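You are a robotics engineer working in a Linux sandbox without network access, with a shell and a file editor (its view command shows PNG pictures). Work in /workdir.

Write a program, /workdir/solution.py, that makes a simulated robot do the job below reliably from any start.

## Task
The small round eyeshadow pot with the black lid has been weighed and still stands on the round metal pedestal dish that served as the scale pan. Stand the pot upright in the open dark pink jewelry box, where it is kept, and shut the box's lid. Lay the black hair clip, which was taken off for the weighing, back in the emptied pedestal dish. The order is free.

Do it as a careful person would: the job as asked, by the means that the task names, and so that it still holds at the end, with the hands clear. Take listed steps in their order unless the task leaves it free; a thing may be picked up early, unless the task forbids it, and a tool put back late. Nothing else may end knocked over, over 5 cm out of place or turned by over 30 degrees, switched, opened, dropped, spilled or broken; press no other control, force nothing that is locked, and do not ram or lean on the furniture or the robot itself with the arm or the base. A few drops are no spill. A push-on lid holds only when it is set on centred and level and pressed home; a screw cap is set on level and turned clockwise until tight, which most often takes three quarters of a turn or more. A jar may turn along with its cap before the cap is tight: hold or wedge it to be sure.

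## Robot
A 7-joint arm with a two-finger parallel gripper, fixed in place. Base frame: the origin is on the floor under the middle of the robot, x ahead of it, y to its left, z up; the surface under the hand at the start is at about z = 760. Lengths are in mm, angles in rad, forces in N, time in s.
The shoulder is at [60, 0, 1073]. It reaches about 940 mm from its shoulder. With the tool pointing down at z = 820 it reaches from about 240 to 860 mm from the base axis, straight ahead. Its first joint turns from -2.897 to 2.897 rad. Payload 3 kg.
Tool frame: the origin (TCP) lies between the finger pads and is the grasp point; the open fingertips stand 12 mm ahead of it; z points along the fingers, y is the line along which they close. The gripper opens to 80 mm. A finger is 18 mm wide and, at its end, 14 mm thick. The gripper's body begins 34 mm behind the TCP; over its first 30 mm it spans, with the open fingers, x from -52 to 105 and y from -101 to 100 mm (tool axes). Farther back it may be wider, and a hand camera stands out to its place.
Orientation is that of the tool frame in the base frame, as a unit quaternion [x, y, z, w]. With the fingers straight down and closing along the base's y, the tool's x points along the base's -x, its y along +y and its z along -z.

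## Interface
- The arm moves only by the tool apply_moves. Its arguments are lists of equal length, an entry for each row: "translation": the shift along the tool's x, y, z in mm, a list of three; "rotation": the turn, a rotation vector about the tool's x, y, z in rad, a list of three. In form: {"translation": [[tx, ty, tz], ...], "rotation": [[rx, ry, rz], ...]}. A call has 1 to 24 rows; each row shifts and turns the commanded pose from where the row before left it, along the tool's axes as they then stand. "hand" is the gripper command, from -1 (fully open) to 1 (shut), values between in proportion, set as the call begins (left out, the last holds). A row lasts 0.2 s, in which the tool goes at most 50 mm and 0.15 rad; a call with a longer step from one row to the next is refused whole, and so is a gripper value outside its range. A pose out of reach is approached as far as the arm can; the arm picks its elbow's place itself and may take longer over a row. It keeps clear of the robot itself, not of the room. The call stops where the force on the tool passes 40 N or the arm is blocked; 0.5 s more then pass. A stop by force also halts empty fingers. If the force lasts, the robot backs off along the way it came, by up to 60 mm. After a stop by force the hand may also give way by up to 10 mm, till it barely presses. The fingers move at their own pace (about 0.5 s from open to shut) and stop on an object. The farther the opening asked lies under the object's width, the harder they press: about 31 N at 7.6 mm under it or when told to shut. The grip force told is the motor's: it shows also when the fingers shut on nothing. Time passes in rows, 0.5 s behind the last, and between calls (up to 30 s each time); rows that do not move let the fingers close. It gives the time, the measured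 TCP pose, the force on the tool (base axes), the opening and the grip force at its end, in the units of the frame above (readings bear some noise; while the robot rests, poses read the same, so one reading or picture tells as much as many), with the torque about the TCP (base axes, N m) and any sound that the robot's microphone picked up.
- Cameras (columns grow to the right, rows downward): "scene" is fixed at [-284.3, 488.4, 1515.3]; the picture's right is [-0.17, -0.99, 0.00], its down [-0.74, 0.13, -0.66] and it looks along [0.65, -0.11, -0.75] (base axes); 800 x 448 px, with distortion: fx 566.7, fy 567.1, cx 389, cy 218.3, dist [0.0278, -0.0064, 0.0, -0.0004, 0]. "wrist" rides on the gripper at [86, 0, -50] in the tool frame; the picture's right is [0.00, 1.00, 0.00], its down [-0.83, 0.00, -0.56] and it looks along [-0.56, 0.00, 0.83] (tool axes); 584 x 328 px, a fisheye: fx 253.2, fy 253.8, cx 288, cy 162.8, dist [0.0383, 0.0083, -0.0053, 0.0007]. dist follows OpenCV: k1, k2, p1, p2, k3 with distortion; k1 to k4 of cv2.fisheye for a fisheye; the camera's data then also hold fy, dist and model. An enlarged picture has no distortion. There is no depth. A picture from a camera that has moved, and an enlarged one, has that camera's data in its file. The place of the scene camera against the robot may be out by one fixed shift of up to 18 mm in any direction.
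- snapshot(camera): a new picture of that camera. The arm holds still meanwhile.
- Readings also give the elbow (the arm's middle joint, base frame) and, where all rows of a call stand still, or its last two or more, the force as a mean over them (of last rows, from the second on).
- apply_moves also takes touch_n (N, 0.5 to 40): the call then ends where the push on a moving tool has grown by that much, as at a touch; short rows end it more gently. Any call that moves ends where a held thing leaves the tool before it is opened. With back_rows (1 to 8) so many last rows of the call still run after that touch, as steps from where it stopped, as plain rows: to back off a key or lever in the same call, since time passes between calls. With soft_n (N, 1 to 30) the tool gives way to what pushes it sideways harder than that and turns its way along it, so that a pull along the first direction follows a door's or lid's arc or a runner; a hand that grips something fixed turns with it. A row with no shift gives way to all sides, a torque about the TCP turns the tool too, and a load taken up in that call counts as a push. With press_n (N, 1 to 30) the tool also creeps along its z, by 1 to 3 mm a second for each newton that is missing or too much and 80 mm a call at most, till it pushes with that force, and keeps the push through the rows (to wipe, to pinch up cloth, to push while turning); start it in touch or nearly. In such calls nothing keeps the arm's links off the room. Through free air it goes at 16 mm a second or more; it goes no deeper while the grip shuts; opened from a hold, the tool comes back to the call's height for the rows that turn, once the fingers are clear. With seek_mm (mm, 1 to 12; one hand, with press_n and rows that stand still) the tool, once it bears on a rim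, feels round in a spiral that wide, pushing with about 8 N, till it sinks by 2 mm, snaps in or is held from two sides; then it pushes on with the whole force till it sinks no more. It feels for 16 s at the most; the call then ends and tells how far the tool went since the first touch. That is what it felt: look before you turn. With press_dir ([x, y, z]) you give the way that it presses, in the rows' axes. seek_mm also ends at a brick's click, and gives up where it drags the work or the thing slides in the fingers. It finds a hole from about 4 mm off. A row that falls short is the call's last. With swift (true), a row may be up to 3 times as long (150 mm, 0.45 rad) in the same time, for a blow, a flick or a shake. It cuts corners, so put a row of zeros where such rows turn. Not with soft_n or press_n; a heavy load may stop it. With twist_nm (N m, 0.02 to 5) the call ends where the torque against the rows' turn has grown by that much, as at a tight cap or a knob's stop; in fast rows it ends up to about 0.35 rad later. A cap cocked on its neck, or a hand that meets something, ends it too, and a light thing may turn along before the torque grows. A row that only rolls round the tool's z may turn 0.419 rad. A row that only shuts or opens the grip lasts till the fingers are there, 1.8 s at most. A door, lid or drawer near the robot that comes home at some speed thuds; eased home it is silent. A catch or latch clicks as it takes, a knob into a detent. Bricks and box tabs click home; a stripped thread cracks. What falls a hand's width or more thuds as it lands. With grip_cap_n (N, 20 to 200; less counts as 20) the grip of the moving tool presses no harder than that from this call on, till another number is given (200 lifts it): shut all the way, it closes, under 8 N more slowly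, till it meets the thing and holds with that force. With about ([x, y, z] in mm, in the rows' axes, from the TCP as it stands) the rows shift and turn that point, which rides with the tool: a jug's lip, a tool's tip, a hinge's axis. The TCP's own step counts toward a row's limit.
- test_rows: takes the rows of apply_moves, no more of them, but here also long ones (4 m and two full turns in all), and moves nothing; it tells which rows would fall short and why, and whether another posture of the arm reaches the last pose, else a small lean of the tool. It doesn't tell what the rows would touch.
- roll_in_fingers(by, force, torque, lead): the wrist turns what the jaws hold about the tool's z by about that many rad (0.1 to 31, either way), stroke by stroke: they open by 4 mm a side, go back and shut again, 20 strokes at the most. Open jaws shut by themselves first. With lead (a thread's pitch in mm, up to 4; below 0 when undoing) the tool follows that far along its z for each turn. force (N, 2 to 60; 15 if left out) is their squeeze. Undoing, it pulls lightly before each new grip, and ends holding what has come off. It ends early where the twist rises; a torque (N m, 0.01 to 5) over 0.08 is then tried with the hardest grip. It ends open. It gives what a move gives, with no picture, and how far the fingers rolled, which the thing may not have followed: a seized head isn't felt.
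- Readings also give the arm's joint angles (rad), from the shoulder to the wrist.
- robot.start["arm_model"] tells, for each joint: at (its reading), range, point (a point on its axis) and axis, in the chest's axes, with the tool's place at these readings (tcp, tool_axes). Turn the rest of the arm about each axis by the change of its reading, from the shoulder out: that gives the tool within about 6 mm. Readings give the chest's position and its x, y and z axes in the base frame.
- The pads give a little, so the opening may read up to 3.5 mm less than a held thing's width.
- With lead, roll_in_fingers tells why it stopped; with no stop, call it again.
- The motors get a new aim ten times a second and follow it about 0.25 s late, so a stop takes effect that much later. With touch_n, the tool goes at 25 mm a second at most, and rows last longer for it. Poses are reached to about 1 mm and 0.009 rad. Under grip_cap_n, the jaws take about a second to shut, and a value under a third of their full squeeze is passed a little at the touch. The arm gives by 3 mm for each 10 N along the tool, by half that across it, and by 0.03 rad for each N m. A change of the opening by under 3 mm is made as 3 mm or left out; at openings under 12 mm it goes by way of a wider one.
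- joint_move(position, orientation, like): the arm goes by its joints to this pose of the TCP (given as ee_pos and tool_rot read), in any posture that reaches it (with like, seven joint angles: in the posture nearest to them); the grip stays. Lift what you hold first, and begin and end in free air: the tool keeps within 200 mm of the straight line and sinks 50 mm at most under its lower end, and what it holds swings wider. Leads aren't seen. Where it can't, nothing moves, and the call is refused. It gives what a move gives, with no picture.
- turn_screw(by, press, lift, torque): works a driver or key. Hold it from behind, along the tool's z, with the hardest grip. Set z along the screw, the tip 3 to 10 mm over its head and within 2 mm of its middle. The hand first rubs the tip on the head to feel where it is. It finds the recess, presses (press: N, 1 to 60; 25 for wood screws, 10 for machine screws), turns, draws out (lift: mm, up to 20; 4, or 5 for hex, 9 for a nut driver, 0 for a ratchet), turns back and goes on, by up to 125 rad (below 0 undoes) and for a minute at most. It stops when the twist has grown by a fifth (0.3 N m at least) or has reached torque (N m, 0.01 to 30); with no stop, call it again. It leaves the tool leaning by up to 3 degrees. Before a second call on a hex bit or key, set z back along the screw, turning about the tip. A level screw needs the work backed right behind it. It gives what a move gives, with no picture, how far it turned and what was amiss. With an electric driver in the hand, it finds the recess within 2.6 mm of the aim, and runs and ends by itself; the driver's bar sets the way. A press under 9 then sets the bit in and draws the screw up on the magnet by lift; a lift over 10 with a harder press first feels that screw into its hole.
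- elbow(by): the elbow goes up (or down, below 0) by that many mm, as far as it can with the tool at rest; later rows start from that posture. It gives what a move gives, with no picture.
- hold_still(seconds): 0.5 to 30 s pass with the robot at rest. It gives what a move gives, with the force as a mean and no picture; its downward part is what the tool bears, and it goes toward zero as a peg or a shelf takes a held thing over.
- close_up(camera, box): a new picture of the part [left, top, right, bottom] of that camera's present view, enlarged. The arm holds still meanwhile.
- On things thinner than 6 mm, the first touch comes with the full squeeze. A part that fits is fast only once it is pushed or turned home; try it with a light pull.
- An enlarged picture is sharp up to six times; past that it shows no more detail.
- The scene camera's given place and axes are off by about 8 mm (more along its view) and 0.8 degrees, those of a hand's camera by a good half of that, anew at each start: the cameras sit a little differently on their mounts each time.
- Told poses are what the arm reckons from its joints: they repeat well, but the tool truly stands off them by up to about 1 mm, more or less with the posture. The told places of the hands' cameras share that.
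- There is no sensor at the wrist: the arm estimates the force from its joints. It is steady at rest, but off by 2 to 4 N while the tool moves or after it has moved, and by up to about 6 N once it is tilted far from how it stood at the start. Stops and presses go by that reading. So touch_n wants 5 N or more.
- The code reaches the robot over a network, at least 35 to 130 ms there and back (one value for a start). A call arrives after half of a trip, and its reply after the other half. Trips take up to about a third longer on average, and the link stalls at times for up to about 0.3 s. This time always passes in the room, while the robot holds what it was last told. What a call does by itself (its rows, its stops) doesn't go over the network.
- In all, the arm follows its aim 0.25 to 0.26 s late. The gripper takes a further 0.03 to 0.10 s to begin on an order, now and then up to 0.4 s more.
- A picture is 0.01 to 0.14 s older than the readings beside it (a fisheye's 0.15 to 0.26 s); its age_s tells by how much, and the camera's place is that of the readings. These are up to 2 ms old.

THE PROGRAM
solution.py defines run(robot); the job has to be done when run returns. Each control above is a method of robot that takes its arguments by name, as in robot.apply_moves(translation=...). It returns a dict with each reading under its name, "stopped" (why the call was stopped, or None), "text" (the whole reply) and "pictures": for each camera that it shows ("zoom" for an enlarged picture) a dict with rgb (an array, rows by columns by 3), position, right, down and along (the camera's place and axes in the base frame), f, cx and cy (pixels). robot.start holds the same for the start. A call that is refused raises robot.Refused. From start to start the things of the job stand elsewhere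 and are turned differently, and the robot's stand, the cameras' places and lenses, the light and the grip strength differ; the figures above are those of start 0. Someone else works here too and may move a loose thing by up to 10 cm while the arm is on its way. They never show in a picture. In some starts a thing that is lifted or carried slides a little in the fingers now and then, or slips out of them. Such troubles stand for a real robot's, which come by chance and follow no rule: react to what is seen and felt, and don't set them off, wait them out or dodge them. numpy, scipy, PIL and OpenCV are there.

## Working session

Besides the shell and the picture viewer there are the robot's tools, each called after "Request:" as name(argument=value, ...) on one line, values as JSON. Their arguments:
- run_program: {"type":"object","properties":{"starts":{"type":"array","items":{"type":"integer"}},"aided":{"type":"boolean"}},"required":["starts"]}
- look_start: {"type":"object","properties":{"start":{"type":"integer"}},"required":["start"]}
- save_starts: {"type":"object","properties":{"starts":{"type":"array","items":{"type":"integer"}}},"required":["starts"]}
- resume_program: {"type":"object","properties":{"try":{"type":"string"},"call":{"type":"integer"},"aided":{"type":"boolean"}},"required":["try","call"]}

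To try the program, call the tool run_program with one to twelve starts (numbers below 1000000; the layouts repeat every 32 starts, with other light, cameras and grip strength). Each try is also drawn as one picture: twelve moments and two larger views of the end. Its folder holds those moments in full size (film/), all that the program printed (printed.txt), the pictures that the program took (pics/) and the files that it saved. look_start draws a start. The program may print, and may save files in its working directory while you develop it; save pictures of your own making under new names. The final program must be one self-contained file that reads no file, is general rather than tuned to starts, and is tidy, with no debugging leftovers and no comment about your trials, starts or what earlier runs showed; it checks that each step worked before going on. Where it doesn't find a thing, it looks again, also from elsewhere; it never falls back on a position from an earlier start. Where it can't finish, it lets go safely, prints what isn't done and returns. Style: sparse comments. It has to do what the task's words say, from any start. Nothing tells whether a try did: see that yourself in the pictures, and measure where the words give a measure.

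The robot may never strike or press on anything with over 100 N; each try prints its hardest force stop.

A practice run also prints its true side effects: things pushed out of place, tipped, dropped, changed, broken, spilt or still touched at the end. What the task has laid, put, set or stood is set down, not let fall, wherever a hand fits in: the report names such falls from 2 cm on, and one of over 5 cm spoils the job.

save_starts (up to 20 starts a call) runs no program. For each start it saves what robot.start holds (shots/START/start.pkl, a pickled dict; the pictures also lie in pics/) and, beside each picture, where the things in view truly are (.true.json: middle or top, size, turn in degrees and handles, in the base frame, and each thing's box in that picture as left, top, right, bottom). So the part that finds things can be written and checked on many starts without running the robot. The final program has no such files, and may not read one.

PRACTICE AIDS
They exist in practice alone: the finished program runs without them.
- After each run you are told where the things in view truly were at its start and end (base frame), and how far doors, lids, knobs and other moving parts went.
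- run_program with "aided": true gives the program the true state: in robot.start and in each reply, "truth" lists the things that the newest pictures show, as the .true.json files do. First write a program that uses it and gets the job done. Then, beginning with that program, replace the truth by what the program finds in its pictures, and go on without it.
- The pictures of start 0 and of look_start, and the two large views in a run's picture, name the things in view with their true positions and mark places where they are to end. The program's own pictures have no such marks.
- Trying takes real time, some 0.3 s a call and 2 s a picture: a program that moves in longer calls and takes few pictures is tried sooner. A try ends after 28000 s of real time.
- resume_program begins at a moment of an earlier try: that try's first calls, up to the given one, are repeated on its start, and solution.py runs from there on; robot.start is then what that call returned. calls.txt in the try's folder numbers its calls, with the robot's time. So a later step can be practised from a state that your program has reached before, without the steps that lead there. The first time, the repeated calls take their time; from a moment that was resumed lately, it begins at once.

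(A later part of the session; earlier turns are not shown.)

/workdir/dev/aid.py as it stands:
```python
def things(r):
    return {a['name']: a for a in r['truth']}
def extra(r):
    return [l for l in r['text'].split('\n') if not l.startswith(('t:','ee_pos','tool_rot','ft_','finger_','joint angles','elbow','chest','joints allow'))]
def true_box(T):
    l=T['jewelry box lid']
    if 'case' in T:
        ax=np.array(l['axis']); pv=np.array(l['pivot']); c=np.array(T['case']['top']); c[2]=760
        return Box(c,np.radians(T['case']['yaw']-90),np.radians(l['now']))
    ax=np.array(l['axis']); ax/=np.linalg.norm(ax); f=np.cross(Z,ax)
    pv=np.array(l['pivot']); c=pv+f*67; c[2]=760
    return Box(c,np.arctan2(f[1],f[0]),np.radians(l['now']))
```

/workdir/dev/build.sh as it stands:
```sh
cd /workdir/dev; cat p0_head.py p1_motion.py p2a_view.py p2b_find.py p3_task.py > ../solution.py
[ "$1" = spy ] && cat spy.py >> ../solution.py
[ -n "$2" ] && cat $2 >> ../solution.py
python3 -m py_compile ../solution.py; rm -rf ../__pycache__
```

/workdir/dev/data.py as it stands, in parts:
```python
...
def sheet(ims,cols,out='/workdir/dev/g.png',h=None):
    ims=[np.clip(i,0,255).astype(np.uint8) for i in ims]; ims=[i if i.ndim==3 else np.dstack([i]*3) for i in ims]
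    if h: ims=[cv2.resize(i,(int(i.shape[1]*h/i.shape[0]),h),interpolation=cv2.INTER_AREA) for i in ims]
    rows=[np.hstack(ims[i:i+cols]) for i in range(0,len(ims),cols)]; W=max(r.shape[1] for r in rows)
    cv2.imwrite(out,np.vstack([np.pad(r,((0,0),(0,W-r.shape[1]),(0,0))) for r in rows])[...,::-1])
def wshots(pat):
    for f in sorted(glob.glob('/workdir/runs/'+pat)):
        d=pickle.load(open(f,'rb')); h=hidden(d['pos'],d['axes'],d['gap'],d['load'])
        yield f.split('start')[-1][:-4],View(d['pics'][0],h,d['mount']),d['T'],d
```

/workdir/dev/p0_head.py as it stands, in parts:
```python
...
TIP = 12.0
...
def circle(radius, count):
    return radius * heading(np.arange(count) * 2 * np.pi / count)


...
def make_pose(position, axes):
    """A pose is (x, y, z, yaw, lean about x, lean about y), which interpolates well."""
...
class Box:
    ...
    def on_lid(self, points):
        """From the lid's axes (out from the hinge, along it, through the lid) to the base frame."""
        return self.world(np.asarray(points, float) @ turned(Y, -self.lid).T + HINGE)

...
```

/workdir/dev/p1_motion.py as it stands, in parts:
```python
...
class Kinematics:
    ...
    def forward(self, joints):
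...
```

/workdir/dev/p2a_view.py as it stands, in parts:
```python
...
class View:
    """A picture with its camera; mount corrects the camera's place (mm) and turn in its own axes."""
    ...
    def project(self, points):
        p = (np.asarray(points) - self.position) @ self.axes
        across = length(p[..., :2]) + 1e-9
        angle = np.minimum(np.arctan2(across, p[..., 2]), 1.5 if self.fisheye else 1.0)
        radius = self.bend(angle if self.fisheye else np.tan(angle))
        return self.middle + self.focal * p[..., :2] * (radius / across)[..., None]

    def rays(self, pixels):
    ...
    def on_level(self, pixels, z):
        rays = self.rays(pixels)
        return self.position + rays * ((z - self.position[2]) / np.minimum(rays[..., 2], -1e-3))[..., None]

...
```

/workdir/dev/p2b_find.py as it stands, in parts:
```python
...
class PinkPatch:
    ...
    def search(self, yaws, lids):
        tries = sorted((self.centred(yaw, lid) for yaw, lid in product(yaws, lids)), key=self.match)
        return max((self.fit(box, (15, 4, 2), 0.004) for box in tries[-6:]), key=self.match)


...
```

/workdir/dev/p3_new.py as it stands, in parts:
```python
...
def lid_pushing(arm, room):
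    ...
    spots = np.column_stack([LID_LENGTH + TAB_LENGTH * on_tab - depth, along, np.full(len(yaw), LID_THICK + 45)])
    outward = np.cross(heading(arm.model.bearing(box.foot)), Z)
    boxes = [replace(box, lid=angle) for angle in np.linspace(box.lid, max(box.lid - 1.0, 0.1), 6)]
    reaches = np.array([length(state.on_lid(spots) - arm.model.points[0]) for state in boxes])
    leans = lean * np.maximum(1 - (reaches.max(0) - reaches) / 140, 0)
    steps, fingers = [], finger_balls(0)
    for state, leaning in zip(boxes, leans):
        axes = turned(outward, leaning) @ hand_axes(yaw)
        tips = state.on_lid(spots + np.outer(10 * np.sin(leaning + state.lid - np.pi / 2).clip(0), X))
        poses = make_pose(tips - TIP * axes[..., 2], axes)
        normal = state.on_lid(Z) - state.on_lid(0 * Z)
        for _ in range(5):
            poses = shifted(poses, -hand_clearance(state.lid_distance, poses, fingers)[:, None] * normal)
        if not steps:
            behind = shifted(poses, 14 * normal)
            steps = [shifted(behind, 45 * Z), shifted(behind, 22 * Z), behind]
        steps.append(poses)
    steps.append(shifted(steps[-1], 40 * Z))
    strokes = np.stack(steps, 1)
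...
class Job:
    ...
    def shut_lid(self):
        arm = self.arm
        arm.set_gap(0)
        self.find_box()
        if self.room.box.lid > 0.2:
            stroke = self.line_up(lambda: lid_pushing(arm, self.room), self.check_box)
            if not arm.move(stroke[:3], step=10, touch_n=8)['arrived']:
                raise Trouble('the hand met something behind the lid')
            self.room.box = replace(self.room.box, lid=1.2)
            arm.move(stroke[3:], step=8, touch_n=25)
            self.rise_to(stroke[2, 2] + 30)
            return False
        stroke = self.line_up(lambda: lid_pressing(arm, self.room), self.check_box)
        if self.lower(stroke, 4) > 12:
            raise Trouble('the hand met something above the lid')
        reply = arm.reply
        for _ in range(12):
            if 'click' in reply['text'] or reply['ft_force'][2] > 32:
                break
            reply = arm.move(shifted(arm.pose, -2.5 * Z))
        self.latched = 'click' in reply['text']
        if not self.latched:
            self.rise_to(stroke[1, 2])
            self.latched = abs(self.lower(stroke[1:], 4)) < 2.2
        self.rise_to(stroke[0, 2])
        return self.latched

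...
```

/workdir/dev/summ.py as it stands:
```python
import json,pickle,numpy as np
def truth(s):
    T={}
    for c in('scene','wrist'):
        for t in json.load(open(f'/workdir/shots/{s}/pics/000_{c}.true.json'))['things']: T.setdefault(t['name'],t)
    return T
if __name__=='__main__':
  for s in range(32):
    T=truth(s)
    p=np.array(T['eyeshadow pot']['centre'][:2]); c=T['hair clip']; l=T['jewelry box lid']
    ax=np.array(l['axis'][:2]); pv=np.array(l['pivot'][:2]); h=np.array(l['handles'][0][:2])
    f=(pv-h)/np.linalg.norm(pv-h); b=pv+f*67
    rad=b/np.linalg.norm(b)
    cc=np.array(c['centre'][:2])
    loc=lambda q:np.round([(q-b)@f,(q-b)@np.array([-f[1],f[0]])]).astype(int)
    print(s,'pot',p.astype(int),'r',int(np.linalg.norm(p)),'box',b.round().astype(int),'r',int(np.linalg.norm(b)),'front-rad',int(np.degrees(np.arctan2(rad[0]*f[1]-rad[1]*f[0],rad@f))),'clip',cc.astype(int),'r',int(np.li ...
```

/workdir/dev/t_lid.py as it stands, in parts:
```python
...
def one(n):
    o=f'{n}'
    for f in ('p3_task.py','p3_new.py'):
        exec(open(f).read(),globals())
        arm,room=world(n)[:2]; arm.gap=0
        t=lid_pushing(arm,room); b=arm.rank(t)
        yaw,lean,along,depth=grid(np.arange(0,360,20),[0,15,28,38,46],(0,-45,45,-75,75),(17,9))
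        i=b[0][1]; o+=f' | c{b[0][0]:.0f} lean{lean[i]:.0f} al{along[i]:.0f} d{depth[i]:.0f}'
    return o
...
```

```bash
cd /workdir/dev; python3 - <<'E'
s=open('p3_new.py').read()
old=s[s.index("        tips = state.on_lid(spots + np.outer"):s.index("        normal = state.on_lid(Z)")]
s=s.replace(old,'''        poses = make_pose(state.on_lid(spots + np.outer(10 * np.sin(leaning), X)) - TIP * axes[..., 2], axes)
''')
s=s.replace('''            self.room.box = replace(self.room.box, lid=1.2)
''','''            self.room.box = replace(self.room.box, lid=1.2)
            arm.shunned.append(arm.goal)
''')
open('p3_task.py','w').write(s)
E
rm p3_new.py; bash build.sh spy; grep -h -e 'shut_lid' -e 'lid [0-9]*$' ../runs/032_start183/log.txt ../runs/019_start110/log.txt ../runs/018_start103/log.txt | grep -A1 'shut_lid' | cut -c1-80
```

```text
[43 t84] shut_lid False
[46 t89] box_from True [390.9 612.5] 214.5 lid 3
--
[54 t102] shut_lid True
[2 t0] box_from True [193.4 681.3] 230.5 lid 100
--
[43 t80] shut_lid False
[46 t84] box_from True [181.5 681.3] 230.1 lid 1
--
[55 t98] shut_lid True
[2 t0] box_from True [168.6 731.2] 276.6 lid 100
--
[54 t104] shut_lid False
[57 t107] box_from True [182.8 723.4] 277.3 lid 82
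--
[63 t126] shut_lid False
[66 t131] box_from True [182.5 723.3] 277.0 lid 2
--
[75 t146] shut_lid True
```

Request:
run_program(starts=[219,199,206,162,177,178,180,181])

```text
start 219: the program ran to its end; ended at 187 s after 82 calls; force stops 0; side effects: none; picture: runs/033_start219/film.png
truly, at the start (base frame, mm): eyeshadow pot middle [392.0, 449.0, 844.0], turned -45.0 degrees; case top [34.0, 759.0, 765.0], turned 8.0 degrees; jewelry box lid middle [21.0, 845.0, 910.0], turned to 100.0 degrees (shut 0.0, open 100.0); hair clip middle [375.0, 317.0, 764.0], turned -101.0 degrees; clip stand top [392.0, 449.0, 834.0], turned -45.0 degrees
truly, at the end (base frame, mm): eyeshadow pot middle [392.0, 449.0, 844.0], turned -45.0 degrees; case top [34.0, 759.0, 765.0], turned 8.0 degrees; jewelry box lid middle [21.0, 845.0, 910.0], turned to 100.0 degrees (shut 0.0, open 100.0); hair clip middle [375.0, 317.0, 764.0], turned -101.0 degrees; clip stand top [392.0, 449.0, 834.0], turned -45.0 degrees
truly, parts that move: jewelry box lid turns from 0 (shut) to 100 (open) degrees: 100 at the start, 100 to 100 on the way, 100 at the end
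survey: the arm stopped on its way (out of reach)
survey: the dish is not in sight
survey: the dish is not in sight
survey: the dish is not in sight
survey: the dish is not in sight
Not done: the pot is not in the box.
Not done: the box's lid is not shut.
Not done: the clip is not in the dish.

start 199: the program ran to its end; ended at 150 s after 81 calls; force stops 0; side effects: none; picture: runs/033_start199/film.png
truly, at the start (base frame, mm): eyeshadow pot middle [414.0, 421.0, 844.0], turned -45.0 degrees; case top [181.0, 723.0, 765.0], turned 7.0 degrees; jewelry box lid middle [170.0, 809.0, 910.0], turned to 100.0 degrees (shut 0.0, open 100.0); hair clip middle [385.0, 547.0, 764.0], turned -78.0 degrees; clip stand top [414.0, 421.0, 834.0], turned -45.0 degrees
truly, at the end (base frame, mm): jewelry box lid middle [181.0, 722.0, 854.0], turned to -0.0 degrees (shut 0.0, open 100.0); hair clip middle [412.0, 419.0, 838.0], turned 57.0 degrees; clip stand top [414.0, 421.0, 834.0], turned -45.0 degrees; black hair clip arm middle [411.0, 419.0, 840.0], turned to -0.0 degrees (shut 0.0, open 24.0); pedestal dish middle [414.0, 421.0, 807.0], turned -45.0 degrees; mirror head middle [738.0, 574.0, 1088.0], turned to -0.0 degrees (shut 0.0, open 180.0); bangle middle [477.0, 668.0, 765.0], turned -45.0 degrees; mirror light knob middle [695.0, 524.0, 790.0], turned to 0.0 degrees (shut 0.0, open 120.0); paper tissue middle [731.0, 425.0, 762.0], its own corners [[644.0, 429.0, 762.0], [688.0, 346.0, 760.0], [820.0, 416.0, 760.0], [772.0, 503.0, 760.0]], 100% lying open; makeup mirror middle [738.0, 574.0, 929.0], turned -45.0 degrees; swatch card middle [725.0, 287.0, 760.0], turned -39.0 degrees
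truly, parts that move: jewelry box lid turns from 0 (shut) to 100 (open) degrees: 100 at the start, -0 to 100 on the way, -0 at the end; black hair clip arm turns from 0 (shut) to 24 (open) degrees: -0 at the start, -0 to -0 on the way, -0 at the end; mirror head turns from 0 (shut) to 180 (open) degrees: -0 at the start, -0 to -0 on the way, -0 at the end; mirror light knob turns from 0 (shut) to 120 (open) degrees: 0 at the start, 0 to 0 on the way, 0 at the end; gold hair clip arm turns from 0 (shut) to 24 (open) degrees: -0 at the start, -0 to -0 on the way, -0 at the end; silver hair clip arm turns from 0 (shut) to 24 (open) degrees: -0 at the start, -0 to -0 on the way, -0 at the end

start 206: the program ran to its end; ended at 157 s after 87 calls; force stops 0; side effects: none; picture: runs/033_start206/film.png
truly, at the start (base frame, mm): eyeshadow pot middle [385.0, 378.0, 844.0], turned -45.0 degrees; case top [179.0, 680.0, 765.0], turned -40.0 degrees; jewelry box lid middle [235.0, 747.0, 910.0], turned to 100.0 degrees (shut 0.0, open 100.0); hair clip middle [227.0, 513.0, 764.0], turned -88.0 degrees; clip stand top [385.0, 378.0, 834.0], turned -45.0 degrees; jewelry box middle [177.0, 678.0, 802.0], turned -40.0 degrees; black hair clip arm middle [227.0, 514.0, 766.0], turned to -0.0 degrees (shut 0.0, open 24.0)
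truly, at the end (base frame, mm): jewelry box lid middle [179.0, 680.0, 854.0], turned to -0.0 degrees (shut 0.0, open 100.0); hair clip middle [385.0, 378.0, 838.0], turned -94.0 degrees; clip stand top [385.0, 378.0, 834.0], turned -45.0 degrees; black hair clip arm middle [385.0, 378.0, 840.0], turned to -0.0 degrees (shut 0.0, open 24.0); pedestal dish middle [385.0, 378.0, 807.0], turned -45.0 degrees; mirror head middle [703.0, 539.0, 1088.0], turned to -0.0 degrees (shut 0.0, open 180.0); bangle middle [449.0, 626.0, 765.0], turned -45.0 degrees; mirror light knob middle [660.0, 489.0, 790.0], turned to 0.0 degrees (shut 0.0, open 120.0); paper tissue middle [696.0, 389.0, 762.0], its own corners [[608.0, 394.0, 762.0], [652.0, 311.0, 760.0], [785.0, 381.0, 760.0], [737.0, 468.0, 760.0]], 100% lying open; makeup mirror middle [703.0, 539.0, 929.0], turned -45.0 degrees; swatch card middle [689.0, 251.0, 760.0], turned -39.0 degrees; jewelry box middle [177.0, 678.0, 802.0], turned -40.0 degrees
truly, parts that move: jewelry box lid turns from 0 (shut) to 100 (open) degrees: 100 at the start, -0 to 100 on the way, -0 at the end; black hair clip arm turns from 0 (shut) to 24 (open) degrees: -0 at the start, -0 to -0 on the way, -0 at the end; mirror head turns from 0 (shut) to 180 (open) degrees: -0 at the start, -0 to -0 on the way, -0 at the end; mirror light knob turns from 0 (shut) to 120 (open) degrees: 0 at the start, 0 to 0 on the way, 0 at the end; gold hair clip arm turns from 0 (shut) to 24 (open) degrees: -0 at the start, -0 to -0 on the way, -0 at the end; palette lid turns from 0 (shut) to 135 (open) degrees: -0 at the start, -0 to -0 on the way, -0 at the end
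lay_clip: the fingers did not get hold of the thing

start 162: the program ran to its end; ended at 159 s after 77 calls; force stops 0; side effects: none; picture: runs/033_start162/film.png
truly, at the start (base frame, mm): eyeshadow pot middle [540.0, -55.0, 844.0], turned -90.0 degrees; case top [515.0, 352.0, 765.0], turned 118.0 degrees; jewelry box lid middle [438.0, 311.0, 910.0], turned to 100.0 degrees (shut 0.0, open 100.0); hair clip middle [427.0, -77.0, 764.0], turned 147.0 degrees; clip stand top [540.0, -55.0, 834.0], turned -90.0 degrees; jewelry box middle [518.0, 353.0, 802.0], turned 118.0 degrees
truly, at the end (base frame, mm): jewelry box lid middle [515.0, 352.0, 854.0], turned to -0.0 degrees (shut 0.0, open 100.0); hair clip middle [538.0, -52.0, 838.0], turned 147.0 degrees; clip stand top [540.0, -55.0, 834.0], turned -90.0 degrees; black hair clip arm middle [538.0, -53.0, 840.0], turned to -0.0 degrees (shut 0.0, open 24.0); pedestal dish middle [540.0, -55.0, 807.0], turned -90.0 degrees; mirror head middle [878.0, -166.0, 1088.0], turned to -0.0 degrees (shut 0.0, open 180.0); bangle middle [760.0, 75.0, 765.0], turned -90.0 degrees; mirror light knob middle [812.0, -171.0, 790.0], turned to 0.0 degrees (shut 0.0, open 120.0); paper tissue middle [767.0, -267.0, 762.0], its own corners [[709.0, -202.0, 762.0], [681.0, -291.0, 760.0], [824.0, -336.0, 760.0], [852.0, -240.0, 760.0]], 100% lying open; makeup mirror middle [878.0, -166.0, 929.0], turned -90.0 degrees; swatch card middle [665.0, -360.0, 760.0], turned -84.0 degrees
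truly, parts that move: jewelry box lid turns from 0 (shut) to 100 (open) degrees: 100 at the start, -0 to 100 on the way, -0 at the end; black hair clip arm turns from 0 (shut) to 24 (open) degrees: -0 at the start, -0 to 0.6 on the way, -0 at the end; mirror head turns from 0 (shut) to 180 (open) degrees: -0 at the start, -0 to -0 on the way, -0 at the end; mirror light knob turns from 0 (shut) to 120 (open) degrees: 0 at the start, 0 to 0 on the way, 0 at the end
shut_lid: there is no clear way for the hand

start 177: the program ran to its end; ended at 125 s after 70 calls; force stops 0; side effects: none; picture: runs/033_start177/film.png
truly, at the start (base frame, mm): eyeshadow pot middle [454.0, 440.0, 844.0], turned -45.0 degrees; case top [202.0, 663.0, 765.0], turned -62.0 degrees; jewelry box lid middle [278.0, 705.0, 910.0], turned to 100.0 degrees (shut 0.0, open 100.0); hair clip middle [296.0, 429.0, 764.0], turned -139.0 degrees; clip stand top [454.0, 440.0, 834.0], turned -45.0 degrees
truly, at the end (base frame, mm): jewelry box lid middle [202.0, 663.0, 854.0], turned to -0.0 degrees (shut 0.0, open 100.0); hair clip middle [450.0, 439.0, 838.0], turned -139.0 degrees; clip stand top [454.0, 440.0, 834.0], turned -45.0 degrees; black hair clip arm middle [450.0, 440.0, 840.0], turned to -0.0 degrees (shut 0.0, open 24.0); pedestal dish middle [454.0, 440.0, 807.0], turned -45.0 degrees; mirror head middle [774.0, 539.0, 1088.0], turned to -0.0 degrees (shut 0.0, open 180.0); bangle middle [518.0, 687.0, 765.0], turned -45.0 degrees; mirror light knob middle [730.0, 489.0, 790.0], turned to 0.0 degrees (shut 0.0, open 120.0); makeup mirror middle [774.0, 539.0, 929.0], turned -45.0 degrees; jewelry box middle [200.0, 662.0, 802.0], turned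 -62.0 degrees; paper tissue middle [766.0, 389.0, 762.0], its own corners [[679.0, 394.0, 762.0], [723.0, 311.0, 760.0], [856.0, 381.0, 760.0], [808.0, 468.0, 760.0]], 100% lying open
truly, parts that move: jewelry box lid turns from 0 (shut) to 100 (open) degrees: 100 at the start, -0 to 100 on the way, -0 at the end; black hair clip arm turns from 0 (shut) to 24 (open) degrees: -0 at the start, -0 to -0 on the way, -0 at the end; mirror head turns from 0 (shut) to 180 (open) degrees: -0 at the start, -0 to -0 on the way, -0 at the end; mirror light knob turns from 0 (shut) to 120 (open) degrees: 0 at the start, 0 to 0 on the way, 0 at the end; gold hair clip arm turns from 0 (shut) to 24 (open) degrees: -0 at the start, -0 to -0 on the way, -0 at the end; silver hair clip arm turns from 0 (shut) to 24 (open) degrees: -0 at the start, -0 to -0 on the way, -0 at the end

start 178: the program ran to its end; ended at 136 s after 75 calls; force stops 0; side effects: none; picture: runs/033_start178/film.png
truly, at the start (base frame, mm): eyeshadow pot middle [418.0, 417.0, 844.0], turned -45.0 degrees; case top [230.0, 708.0, 765.0], turned -131.0 degrees; jewelry box lid middle [295.0, 651.0, 910.0], turned to 100.0 degrees (shut 0.0, open 100.0); hair clip middle [70.0, 597.0, 764.0], turned 51.0 degrees; clip stand top [418.0, 417.0, 834.0], turned -45.0 degrees; black hair clip arm middle [70.0, 597.0, 766.0], turned to -0.0 degrees (shut 0.0, open 24.0); jewelry box middle [227.0, 710.0, 802.0], turned -131.0 degrees; eyeshadow pot lid middle [418.0, 417.0, 854.0], turned -45.0 degrees
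truly, at the end (base frame, mm): jewelry box lid middle [229.0, 708.0, 854.0], turned to -0.0 degrees (shut 0.0, open 100.0); hair clip middle [418.0, 415.0, 838.0], turned 51.0 degrees; clip stand top [418.0, 417.0, 834.0], turned -45.0 degrees; black hair clip arm middle [418.0, 415.0, 840.0], turned to -0.0 degrees (shut 0.0, open 24.0); pedestal dish middle [418.0, 417.0, 807.0], turned -45.0 degrees; mirror head middle [738.0, 575.0, 1088.0], turned to -0.0 degrees (shut 0.0, open 180.0); bangle middle [481.0, 664.0, 765.0], turned -45.0 degrees; mirror light knob middle [695.0, 524.0, 790.0], turned to 0.0 degrees (shut 0.0, open 120.0); paper tissue middle [731.0, 425.0, 762.0], its own corners [[644.0, 429.0, 762.0], [687.0, 347.0, 760.0], [820.0, 417.0, 760.0], [772.0, 504.0, 760.0]], 100% lying open; makeup mirror middle [738.0, 575.0, 929.0], turned -45.0 degrees; jewelry box middle [227.0, 710.0, 802.0], turned -131.0 degrees; swatch card middle [724.0, 287.0, 760.0], turned -39.0 degrees
truly, parts that move: jewelry box lid turns from 0 (shut) to 100 (open) degrees: 100 at the start, -0 to 100 on the way, -0 at the end; black hair clip arm turns from 0 (shut) to 24 (open) degrees: -0 at the start, -0 to 0.3 on the way, -0 at the end; mirror head turns from 0 (shut) to 180 (open) degrees: -0 at the start, -0 to -0 on the way, -0 at the end; mirror light knob turns from 0 (shut) to 120 (open) degrees: 0 at the start, 0 to 0 on the way, 0 at the end; palette lid turns from 0 (shut) to 135 (open) degrees: -0 at the start, -0 to -0 on the way, -0 at the end

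start 180: the program ran to its end; ended at 200 s after 102 calls; force stops 0; side effects: none; picture: runs/033_start180/film.png
truly, at the start (base frame, mm): eyeshadow pot middle [590.0, 48.0, 844.0], turned -90.0 degrees; case top [585.0, 562.0, 765.0], turned 68.0 degrees; jewelry box lid middle [505.0, 594.0, 910.0], turned to 100.0 degrees (shut 0.0, open 100.0); hair clip middle [515.0, 311.0, 764.0], turned -23.0 degrees; clip stand top [590.0, 48.0, 834.0], turned -90.0 degrees; black hair clip arm middle [515.0, 311.0, 766.0], turned to -0.0 degrees (shut 0.0, open 24.0); eyeshadow pot lid middle [590.0, 48.0, 854.0], turned -90.0 degrees; pedestal dish middle [590.0, 48.0, 807.0], turned -90.0 degrees
truly, at the end (base frame, mm): jewelry box lid middle [585.0, 562.0, 854.0], turned to -0.0 degrees (shut 0.0, open 100.0); hair clip middle [591.0, 46.0, 838.0], turned -65.0 degrees; clip stand top [590.0, 48.0, 834.0], turned -90.0 degrees; black hair clip arm middle [591.0, 46.0, 840.0], turned to -0.0 degrees (shut 0.0, open 24.0); pedestal dish middle [590.0, 48.0, 807.0], turned -90.0 degrees; mirror head middle [928.0, -66.0, 1088.0], turned to -0.0 degrees (shut 0.0, open 180.0); bangle middle [810.0, 178.0, 765.0], turned -90.0 degrees; mirror light knob middle [862.0, -71.0, 790.0], turned to 0.0 degrees (shut 0.0, open 120.0); paper tissue middle [817.0, -167.0, 762.0], its own corners [[759.0, -102.0, 762.0], [731.0, -191.0, 760.0], [874.0, -236.0, 760.0], [902.0, -140.0, 760.0]], 100% lying open; makeup mirror middle [928.0, -66.0, 929.0], turned -90.0 degrees; swatch card middle [715.0, -260.0, 760.0], turned -84.0 degrees
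truly, parts that move: jewelry box lid turns from 0 (shut) to 100 (open) degrees: 100 at the start, -0 to 100 on the way, -0 at the end; black hair clip arm turns from 0 (shut) to 24 (open) degrees: -0 at the start, -0 to -0 on the way, -0 at the end; mirror head turns from 0 (shut) to 180 (open) degrees: -0 at the start, -0 to -0 on the way, -0 at the end; mirror light knob turns from 0 (shut) to 120 (open) degrees: 0 at the start, 0 to 0 on the way, 0 at the end; palette lid turns from 0 (shut) to 135 (open) degrees: -0 at the start, -0 to -0 on the way, -0 at the end
stow_pot: the thing slipped out of the fingers
lay_clip: the fingers did not get hold of the thing

start 181: the program ran to its end; ended at 138 s after 74 calls; force stops 0; side effects: none; picture: runs/033_start181/film.png
truly, at the start (base frame, mm): eyeshadow pot middle [445.0, 390.0, 844.0], turned -45.0 degrees; case top [114.0, 581.0, 765.0], turned 8.0 degrees; jewelry box lid middle [101.0, 666.0, 910.0], turned to 100.0 degrees (shut 0.0, open 100.0); hair clip middle [342.0, 450.0, 764.0], turned -35.0 degrees; clip stand top [445.0, 390.0, 834.0], turned -45.0 degrees
truly, at the end (base frame, mm): jewelry box lid middle [114.0, 580.0, 854.0], turned to -0.0 degrees (shut 0.0, open 100.0); hair clip middle [441.0, 390.0, 838.0], turned -35.0 degrees; clip stand top [445.0, 390.0, 834.0], turned -45.0 degrees; black hair clip arm middle [441.0, 391.0, 840.0], turned to -0.0 degrees (shut 0.0, open 24.0); pedestal dish middle [445.0, 390.0, 807.0], turned -45.0 degrees; mirror head middle [738.0, 575.0, 1088.0], turned to -0.0 degrees (shut 0.0, open 180.0); bangle middle [508.0, 637.0, 765.0], turned -45.0 degrees; mirror light knob middle [695.0, 524.0, 790.0], turned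 to 0.0 degrees (shut 0.0, open 120.0); paper tissue middle [731.0, 425.0, 762.0], its own corners [[644.0, 429.0, 762.0], [687.0, 347.0, 760.0], [820.0, 417.0, 760.0], [772.0, 504.0, 760.0]], 100% lying open; swatch card middle [724.0, 287.0, 760.0], turned -39.0 degrees; makeup mirror middle [738.0, 575.0, 929.0], turned -45.0 degrees
truly, parts that move: jewelry box lid turns from 0 (shut) to 100 (open) degrees: 100 at the start, -0 to 100 on the way, -0 at the end; black hair clip arm turns from 0 (shut) to 24 (open) degrees: -0 at the start, -0 to -0 on the way, -0 at the end; mirror head turns from 0 (shut) to 180 (open) degrees: -0 at the start, -0 to -0 on the way, -0 at the end; mirror light knob turns from 0 (shut) to 120 (open) degrees: 0 at the start, 0 to 0 on the way, 0 at the end; palette lid turns from 0 (shut) to 135 (open) degrees: -0 at the start, -0 to -0 on the way, -0 at the end
```

```bash
cd /workdir; head -24 runs/033_start219/log.txt | cut -c1-140; head -8 runs/033_start219/joints.txt | cut -c1-140; ls runs/033_start219 | grep pkl | tr '\n' ' '; grep -B3 -A3 'no clear way' runs/033_start162/log.txt | cut -c1-120
```

```text
[2 t0] box_from True [ 37. 786.] 277.9 lid 100
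call 3 out of reach, approached as far as the arm can: row 10 (row 10: the arm would meet the robot's body; short by 
[3 t5] survey TROUBLE the arm stopped on its way (out of reach)
call 7 out of reach, approached as far as the arm can: row 5 (row 5: the arm would meet the robot's body; short by 7.
call 14 out of reach, approached as far as the arm can: row 14 (row 14: the arm would meet the robot's body; short by 
[23 t48] survey TROUBLE the dish is not in sight
call 27 out of reach, approached as far as the arm can: row 5 (row 5: the arm would meet the robot's body; short by 7.
call 34 out of reach, approached as far as the arm can: row 14 (row 14: the arm would meet the robot's body; short by 
[43 t94] survey TROUBLE the dish is not in sight
call 47 out of reach, approached as far as the arm can: row 5 (row 5: the arm would meet the robot's body; short by 7.
call 54 out of reach, approached as far as the arm can: row 14 (row 14: the arm would meet the robot's body; short by 
call 59 out of reach, approached as far as the arm can: row 20 (row 20: the arm would meet the robot's body; short by 
[62 t139] survey TROUBLE the dish is not in sight
call 66 out of reach, approached as far as the arm can: row 5 (row 5: the arm would meet the robot's body; short by 7.
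call 73 out of reach, approached as far as the arm can: row 14 (row 14: the arm would meet the robot's body; short by 
[81 t182] survey TROUBLE the dish is not in sight
cpu 18.832685823000002 calls 82
0 [1.166, -0.565, 0.749, 2.093, 0.372, 1.492, 1.798] [-174.8, 371.1, 1210.7] [-0.001, 1.0, 0.0, 0.002] [-38.2, -87.0, 1372.0] 80.0
3 [-0.077, -1.206, 1.199, 1.787, 1.117, 1.834, 0.841] [-100.9, 538.4, 1139.2] [-0.153, 0.988, -0.003, 0.0] [-217.9, 99.0, 1214.0] 80.0
4 [1.145, -0.578, 0.761, 2.093, 0.382, 1.496, 1.785] [-174.8, 371.1, 1211.1] [-0.002, 1.0, 0.001, 0.003] [-42.1, -87.9, 1370.2] 80.0
7 [0.038, -1.555, 0.817, 2.159, 1.079, 2.164, 0.86] [-61.8, 387.2, 1175.4] [-0.001, 1.0, 0.001, 0.0] [-257.2, 48.0, 1134.9] 80.0
8 [0.52, -1.302, 1.143, 2.128, 1.101, 1.773, -0.663] [-240.8, 380.6, 1095.0] [0.865, -0.502, 0.004, 0.0] [-234.2, -81.9, 1190.0] 80.0
10 [0.424, -1.22, 1.124, 1.936, 1.061, 1.833, -0.609] [-260.5, 403.6, 1144.9] [0.864, -0.503, 0.003, 0.0] [-230.1, -49.1, 1214.9] 80.0
12 [0.005, -1.312, 1.096, 1.342, 1.161, 1.93, 0.901] [-320.5, 507.8, 1204.6] [-0.338, 0.932, 0.043, 0.124] [-236.0, 72.1, 1189.9] 80.0
14 [-0.07, -1.651, 0.88, 2.206, 1.171, 2.026, -0.093] [-8.2, 429.7, 1147.9] [-0.416, 0.907, 0.017, 0.067] [-253.9, 85.9, 1100.0] 80.0
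w002.pkl w006.pkl w009.pkl w011.pkl w013.pkl w016.pkl w018.pkl w020.pkl w023.pkl w026.pkl w029.pkl w031.pkl w033.pkl w036.pkl w038.pkl w040.pkl w043.pkl w046.pkl w049.pkl w051.pkl w053.pkl w056.pkl w058.pkl w062.pkl w065.pkl w068.pkl w070.pkl w072.pkl w075.pkl w077.pkl w079.pkl w081.pkl [40 t81] check_box None [514.7 353.1] 388.2 lid 100
[44 t97] shut_lid False
[47 t101] box_from True [516.  353.5] 388.0 lid 2
[47 t101] shut_lid TROUBLE there is no clear way for the hand
[52 t113] box_from True [514.7 352. ] 387.9 lid 3
[54 t116] check_box None [514.7 352. ] 387.9 lid 3
call 56 heard: click
```

View /workdir/runs/033_start219/film.png

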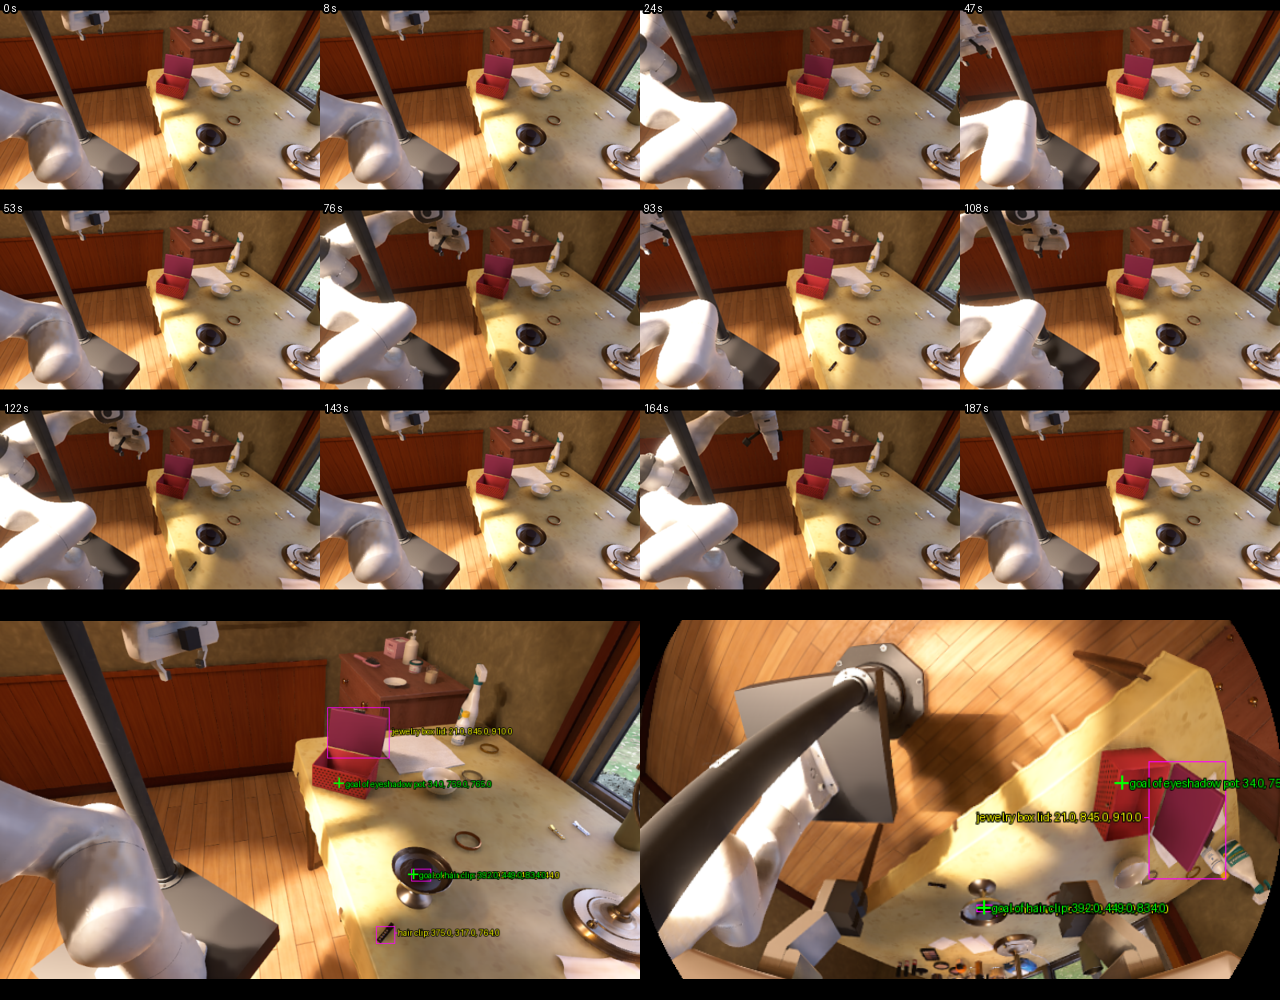

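Request:
save_starts(starts=[219,187])

```text
shots/219: start.pkl, pics/000_scene.true.json, pics/000_wrist.true.json
shots/187: start.pkl, pics/000_scene.true.json, pics/000_wrist.true.json
```

```bash
cd /workdir/dev; python3 - <<'E'
from data import *
np.set_printoptions(suppress=True,linewidth=200,precision=2)
for n in list(range(52))+[187,219]:
    s=pickle.load(open(f'/workdir/shots/{n}/start.pkl','rb')); j=np.array(s['joint angles'])
    if abs(j[2])>.1 or n in (0,1,27,187,219): print(n,np.round(s['ee_pos']),j,np.round(s['pictures']['scene']['position']),np.round(s['chest position']))
print([k for k in s]); print(s['text'][:1500])
E
```

```text
0 [ 343.  346. 1129.] [ 0.88 -0.34  0.    2.29  0.    1.2   0.88] [-284.  488. 1515.] [  -0.   -0. 1073.]
1 [ -70.  447. 1195.] [ 1.15 -0.38  0.6   2.07  0.21  1.39  1.67] [ 523.   18. 1544.] [   0.   -0. 1073.]
6 [  48.  493. 1136.] [ 1.02 -0.24  0.53  2.13  0.13  1.22  1.49] [ 443. 1126. 1390.] [   0.   -0. 1073.]
8 [ 220.  358. 1201.] [ 1.41 -0.54 -0.2   2.26 -0.1   1.42  1.25] [ 275.  881. 1624.] [   0.    0. 1073.]
11 [ 400.   93. 1223.] [ 0.12 -0.65  0.11  2.29  0.07  1.5   0.2 ] [ 792.  938. 1820.] [   0.   -0. 1073.]
16 [ 105.  470. 1189.] [ 1.21 -0.29  0.23  2.07  0.07  1.35  1.42] [ 517. -121. 1516.] [   0.    0. 1073.]
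23 [ 115.  395. 1211.] [ 1.3  -0.51  0.1   2.21  0.05  1.43  1.38] [ 525. -465. 1614.] [  -0.   -0. 1073.]
27 [-158.  459. 1218.] [ 1.65 -0.18  0.33  1.88  0.06  1.43  1.97] [1048.  300. 1688.] [   0.    0. 1073.]
28 [ 258.  370. 1164.] [ 1.3  -0.45 -0.18  2.28 -0.08  1.3   1.15] [ 776.  430. 1561.] [   0.    0. 1073.]
29 [  61.  501. 1146.] [ 1.02 -0.21  0.5   2.08  0.11  1.25  1.48] [1042.  569. 1876.] [  -0.   -0. 1073.]
31 [ -14.  445. 1207.] [ 0.86 -0.48  0.7   2.08  0.3   1.45  1.47] [ 714.  207. 1559.] [  -0.    0. 1073.]
32 [ -84.  478. 1136.] [ 0.86 -0.32  0.9   2.11  0.26  1.25  1.66] [ 419.  859. 1556.] [  -0.    0. 1073.]
35 [  43.  499. 1118.] [ 1.03 -0.21  0.54  2.15  0.12  1.18  1.51] [ 793.  131. 1426.] [   0.   -0. 1073.]
40 [  64.  544. 1223.] [ 1.42 -0.06  0.14  1.74  0.01  1.45  1.56] [ 299. 1019. 1504.] [  -0.    0. 1073.]
45 [  63.  415. 1119.] [ 1.22 -0.46  0.3   2.4   0.14  1.2   1.44] [ 532. -243. 1802.] [  -0.    0. 1073.]
46 [ -98.  440. 1162.] [ 1.42 -0.33  0.44  2.15  0.14  1.29  1.79] [ 475.   22. 1568.] [  -0.    0. 1073.]
48 [ 263.  355. 1169.] [ 1.25 -0.48 -0.17  2.3  -0.08  1.32  1.12] [-316.  383. 1631.] [  -0.   -0. 1073.]
187 [ 400.  243. 1131.] [ 0.61 -0.44  0.01  2.36  0.01  1.22  0.62] [-513.  619. 1493.] [  -0.   -0. 1073.]
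219 [-175.  371. 1211.] [ 1.17 -0.56  0.75  2.09  0.37  1.49  1.8 ] [ 464. -107. 1455.] [   0.   -0. 1073.]
['stopped', 'text', 't', 'ee_pos', 'tool_rot', 'ft_force', 'ft_torque', 'finger_gap', 'finger_force', 'joint angles', 'elbow', 'chest position', 'chest axes', 'pictures', 'arm_model']
t: 0.0
ee_pos: [-174.8, 371.1, 1210.7]
tool_rot: [-0.001, 1.0, 0.0, 0.002]
ft_force: [0.0, 0.0, 0.0]
ft_torque: [0.0, 0.0, 0.0]
finger_gap: 80.0
finger_force: 0.1
joint angles: [1.166, -0.565, 0.749, 2.093, 0.372, 1.492, 1.798]
elbow: [-38.2, -87.0, 1372.0]
chest position: [0.0, -0.1, 1072.9]
chest axes: [[1.0, 0.0, 0.0], [0.0, 1.0, 0.0], [0.0, 0.0, 1.0]]
```

```bash
cd /workdir/dev; python3 - <<'E'
from data import *
ims=[]
for n in (219,187,31,1,27,46):
    s=pickle.load(open(f'/workdir/shots/{n}/start.pkl','rb'))
    for c in ('scene','wrist'):
        im=np.ascontiguousarray(s['pictures'][c]['rgb']).astype(np.uint8); cv2.putText(im,str(n),(5,50),0,1.5,(0,255,0),3); ims.append(im)
sheet(ims,4,h=200)
E
```

```text
(no output)
```

View /workdir/dev/g.png

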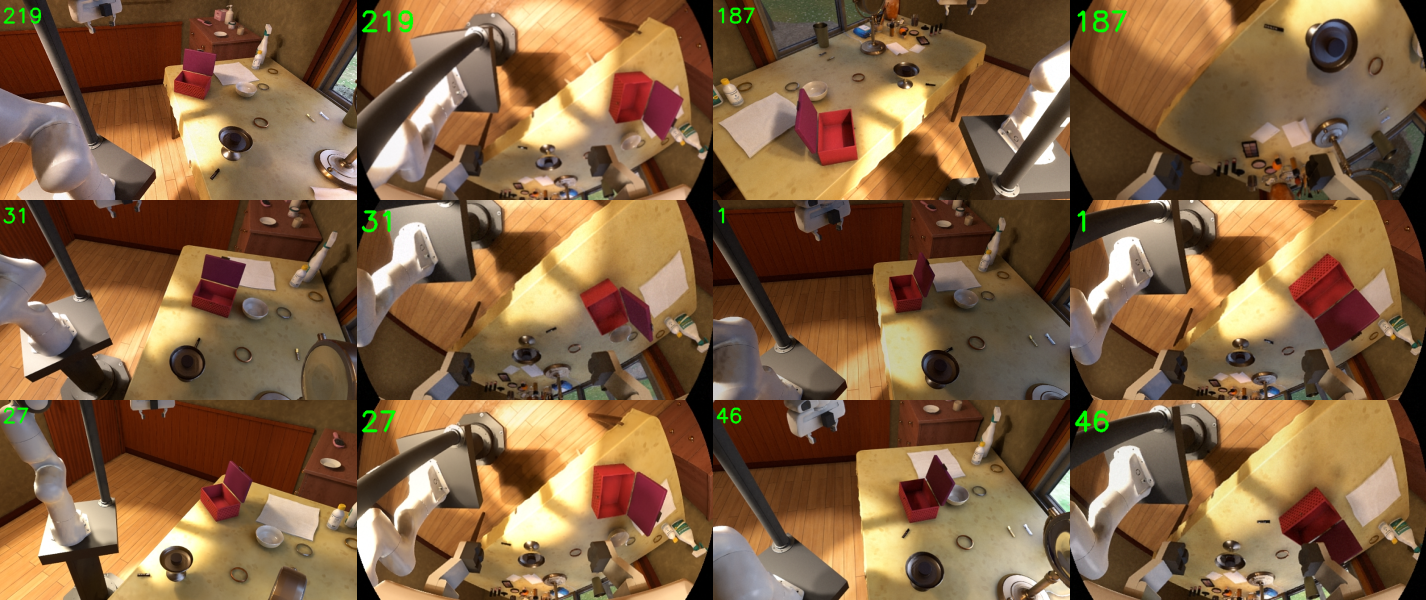

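```bash
cd /workdir/dev; python3 - <<'E'
from data import *
np.set_printoptions(suppress=True,linewidth=200,precision=0)
P={219:(224,316),31:(188,220),1:(157,332),27:(235,226),46:(157,320),187:(688,410)}
A=np.zeros((3,3));b=np.zeros(3)
for n,p in P.items():
    v=View(pickle.load(open(f'/workdir/shots/{n}/start.pkl','rb'))['pictures']['scene']); r=v.rays(p); M=np.eye(3)-np.outer(r,r); A+=M; b+=M@v.position
    print(n,v.on_level(p,740))
f=np.linalg.solve(A,b); print(f)
ims=[]
for n in range(52):
    s=pickle.load(open(f'/workdir/shots/{n}/start.pkl','rb')); v=View(s['pictures']['scene'])
    px=v.project(f+np.arange(0,1100,100)[:,None]*Z); ok=((px>0)&(px<v.size)).all(1)
    if ok[7]:
        im=np.ascontiguousarray(v.rgb).astype(np.uint8)
        for i,q in enumerate(px): cv2.circle(im,q.astype(int).tolist(),4,(0,255,0),-1); cv2.putText(im,str(int(f[2]+100*i)),(q+[12,0]).astype(int).tolist(),0,.6,(0,255,0),2)
        ims.append(im); print(n,ok.sum())
if ims: sheet(ims[:3],3,h=260)
print(s['arm_model'].keys())
E
```

```text
219 [-146.  201.  740.]
31 [-179.  161.  740.]
1 [-159.  181.  740.]
27 [-175.  163.  740.]
46 [-183.  162.  740.]
187 [-154.  119.  740.]
[-149.  166.  766.]
dict_keys(['at', 'range', 'point', 'axis', 'slides', 'tcp', 'tool_axes'])
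```

```bash
cd /workdir/dev; cat > t_pole.py <<'E'
from data import *
import re,ast
np.set_printoptions(suppress=True,linewidth=200,precision=0)
def show(r,ks):
    s=pickle.load(open(f'/workdir/shots/{r.split("start")[1]}/start.pkl','rb')); K=Kinematics(s)
    for l in open(f'/workdir/runs/{r}/joints.txt'):
        k=int(l.split()[0])
        if k in ks:
            j=np.array(ast.literal_eval(re.search(r'\[.*?\]',l)[0])); p,a,t,_=K.forward(j); print(k,'elbow',p[3],'wrist',p[4],p[5],p[6],'tcp',t,j.round(2).tolist())
show('033_start219',(0,3,7,8,10,12,14,15,17,19,21)); show('029_start31',(0,3,4,6))
E
python3 t_pole.py; grep -h "call" ../runs/033_start219/log.txt | head -2; grep -l "robot's body" ../runs/*/log.txt
```

```text
0 elbow [ -38.  -87. 1372.] wrist [-156.  285. 1417.] [-156.  285. 1417.] [-175.  371. 1310.] tcp [-175.  371. 1210.] [1.17, -0.56, 0.75, 2.09, 0.37, 1.49, 1.8]
3 elbow [-218.   98. 1214.] wrist [-137.  459. 1346.] [-137.  459. 1346.] [-101.  539. 1239.] tcp [-101.  538. 1139.] [-0.08, -1.21, 1.2, 1.79, 1.12, 1.83, 0.84]
7 elbow [-257.   48. 1134.] wrist [-119.  320. 1382.] [-119.  320. 1382.] [ -62.  387. 1275.] tcp [ -62.  387. 1175.] [0.04, -1.56, 0.82, 2.16, 1.08, 2.16, 0.86]
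8 elbow [-234.  -82. 1190.] wrist [-254.  294. 1302.] [-254.  294. 1302.] [-241.  381. 1195.] tcp [-240.  380. 1095.] [0.52, -1.3, 1.14, 2.13, 1.1, 1.77, -0.66]
10 elbow [-230.  -49. 1215.] wrist [-270.  317. 1352.] [-270.  317. 1352.] [-261.  404. 1245.] tcp [-261.  403. 1145.] [0.42, -1.22, 1.12, 1.94, 1.06, 1.83, -0.61]
12 elbow [-236.   72. 1190.] wrist [-358.  387. 1390.] [-358.  387. 1390.] [-340.  492. 1301.] tcp [-320.  508. 1204.] [0.0, -1.31, 1.1, 1.34, 1.16, 1.93, 0.9]
14 elbow [-254.   86. 1100.] wrist [ -92.  351. 1340.] [ -92.  351. 1340.] [ -18.  421. 1246.] tcp [  -8.  430. 1147.] [-0.07, -1.65, 0.88, 2.21, 1.17, 2.03, -0.09]
15 elbow [-245.   69. 1168.] wrist [-126.  419. 1302.] [-126.  419. 1302.] [ -81.  494. 1194.] tcp [ -81.  493. 1094.] [0.02, -1.38, 1.15, 2.03, 1.19, 1.86, -0.71]
17 elbow [-229. -128. 1154.] wrist [-389.  198. 1302.] [-389.  198. 1302.] [-410.  283. 1195.] tcp [-410.  283. 1095.] [0.66, -1.42, 1.15, 1.91, 1.28, 1.91, -0.64]
19 elbow [-245.  101. 1133.] wrist [ -74.  411. 1303.] [ -74.  411. 1303.] [ -15.  477. 1197.] tcp [ -16.  478. 1097.] [-0.09, -1.51, 1.07, 2.12, 1.24, 1.95, 0.15]
21 elbow [-185. -189. 1179.] wrist [-431.   91. 1303.] [-431.   91. 1303.] [-473.  168. 1196.] tcp [-473.  167. 1096.] [0.91, -1.32, 1.21, 1.88, 1.21, 1.83, -1.06]
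0 elbow [ -39.  -33. 1382.] wrist [ -23.  358. 1413.] [ -23.  358. 1413.] [ -14.  445. 1306.] tcp [ -14.  445. 1206.] [0.86, -0.48, 0.7, 2.08, 0.3, 1.45, 1.47]
3 elbow [ -39.  -25. 1383.] wrist [ -17.  367. 1408.] [ -17.  367. 1408.] [  -7.  454. 1301.] tcp [  -7.  454. 1201.] [0.82, -0.46, 0.73, 2.07, 0.3, 1.43, 1.42]
6 elbow [ 156.   79. 1375.] wrist [ 406.  351. 1243.] [ 406.  351. 1243.] [ 465.  417. 1136.] tcp [ 464.  416. 1036.] [0.45, 0.14, 0.36, 2.0, -0.06, 1.02, 0.84]
call 3 out of reach, approached as far as the arm can: row 10 (row 10: the arm would meet the robot's body; short by 
call 7 out of reach, approached as far as the arm can: row 5 (row 5: the arm would meet the robot's body; short by 7.
../runs/019_start134/log.txt
../runs/023_start0/log.txt
../runs/029_start31/log.txt
../runs/030_start31/log.txt
../runs/031_start31/log.txt
../runs/033_start219/log.txt
```

```bash
cd /workdir/dev; python3 - <<'E'
from data import *
np.set_printoptions(suppress=True,linewidth=200,precision=0)
ims=[]
def draw(v,f,n):
    im=np.ascontiguousarray(v.rgb).astype(np.uint8)
    for i,q in enumerate(v.project(f+np.arange(0,900,100)[:,None]*Z)): cv2.circle(im,q.astype(int).tolist(),4,(0,255,0),-1); cv2.putText(im,str(int(f[2]+100*i)),(q+[12,0]).astype(int).tolist(),0,.6,(0,255,0),2)
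    cv2.putText(im,str(n),(5,50),0,1.5,(0,255,255),3); ims.append(im)
f=np.array([-155,168,750.])
for n in (219,27): draw(View(pickle.load(open(f'/workdir/shots/{n}/start.pkl','rb'))['pictures']['scene']),f,n)
for k in (2,9,11,16):
    for n,v,T,d in wshots(f'033_start219/w{k:03d}.pkl'): draw(v,f,k)
sheet(ims,3,h=240)
E
```

```text
(no output)
```

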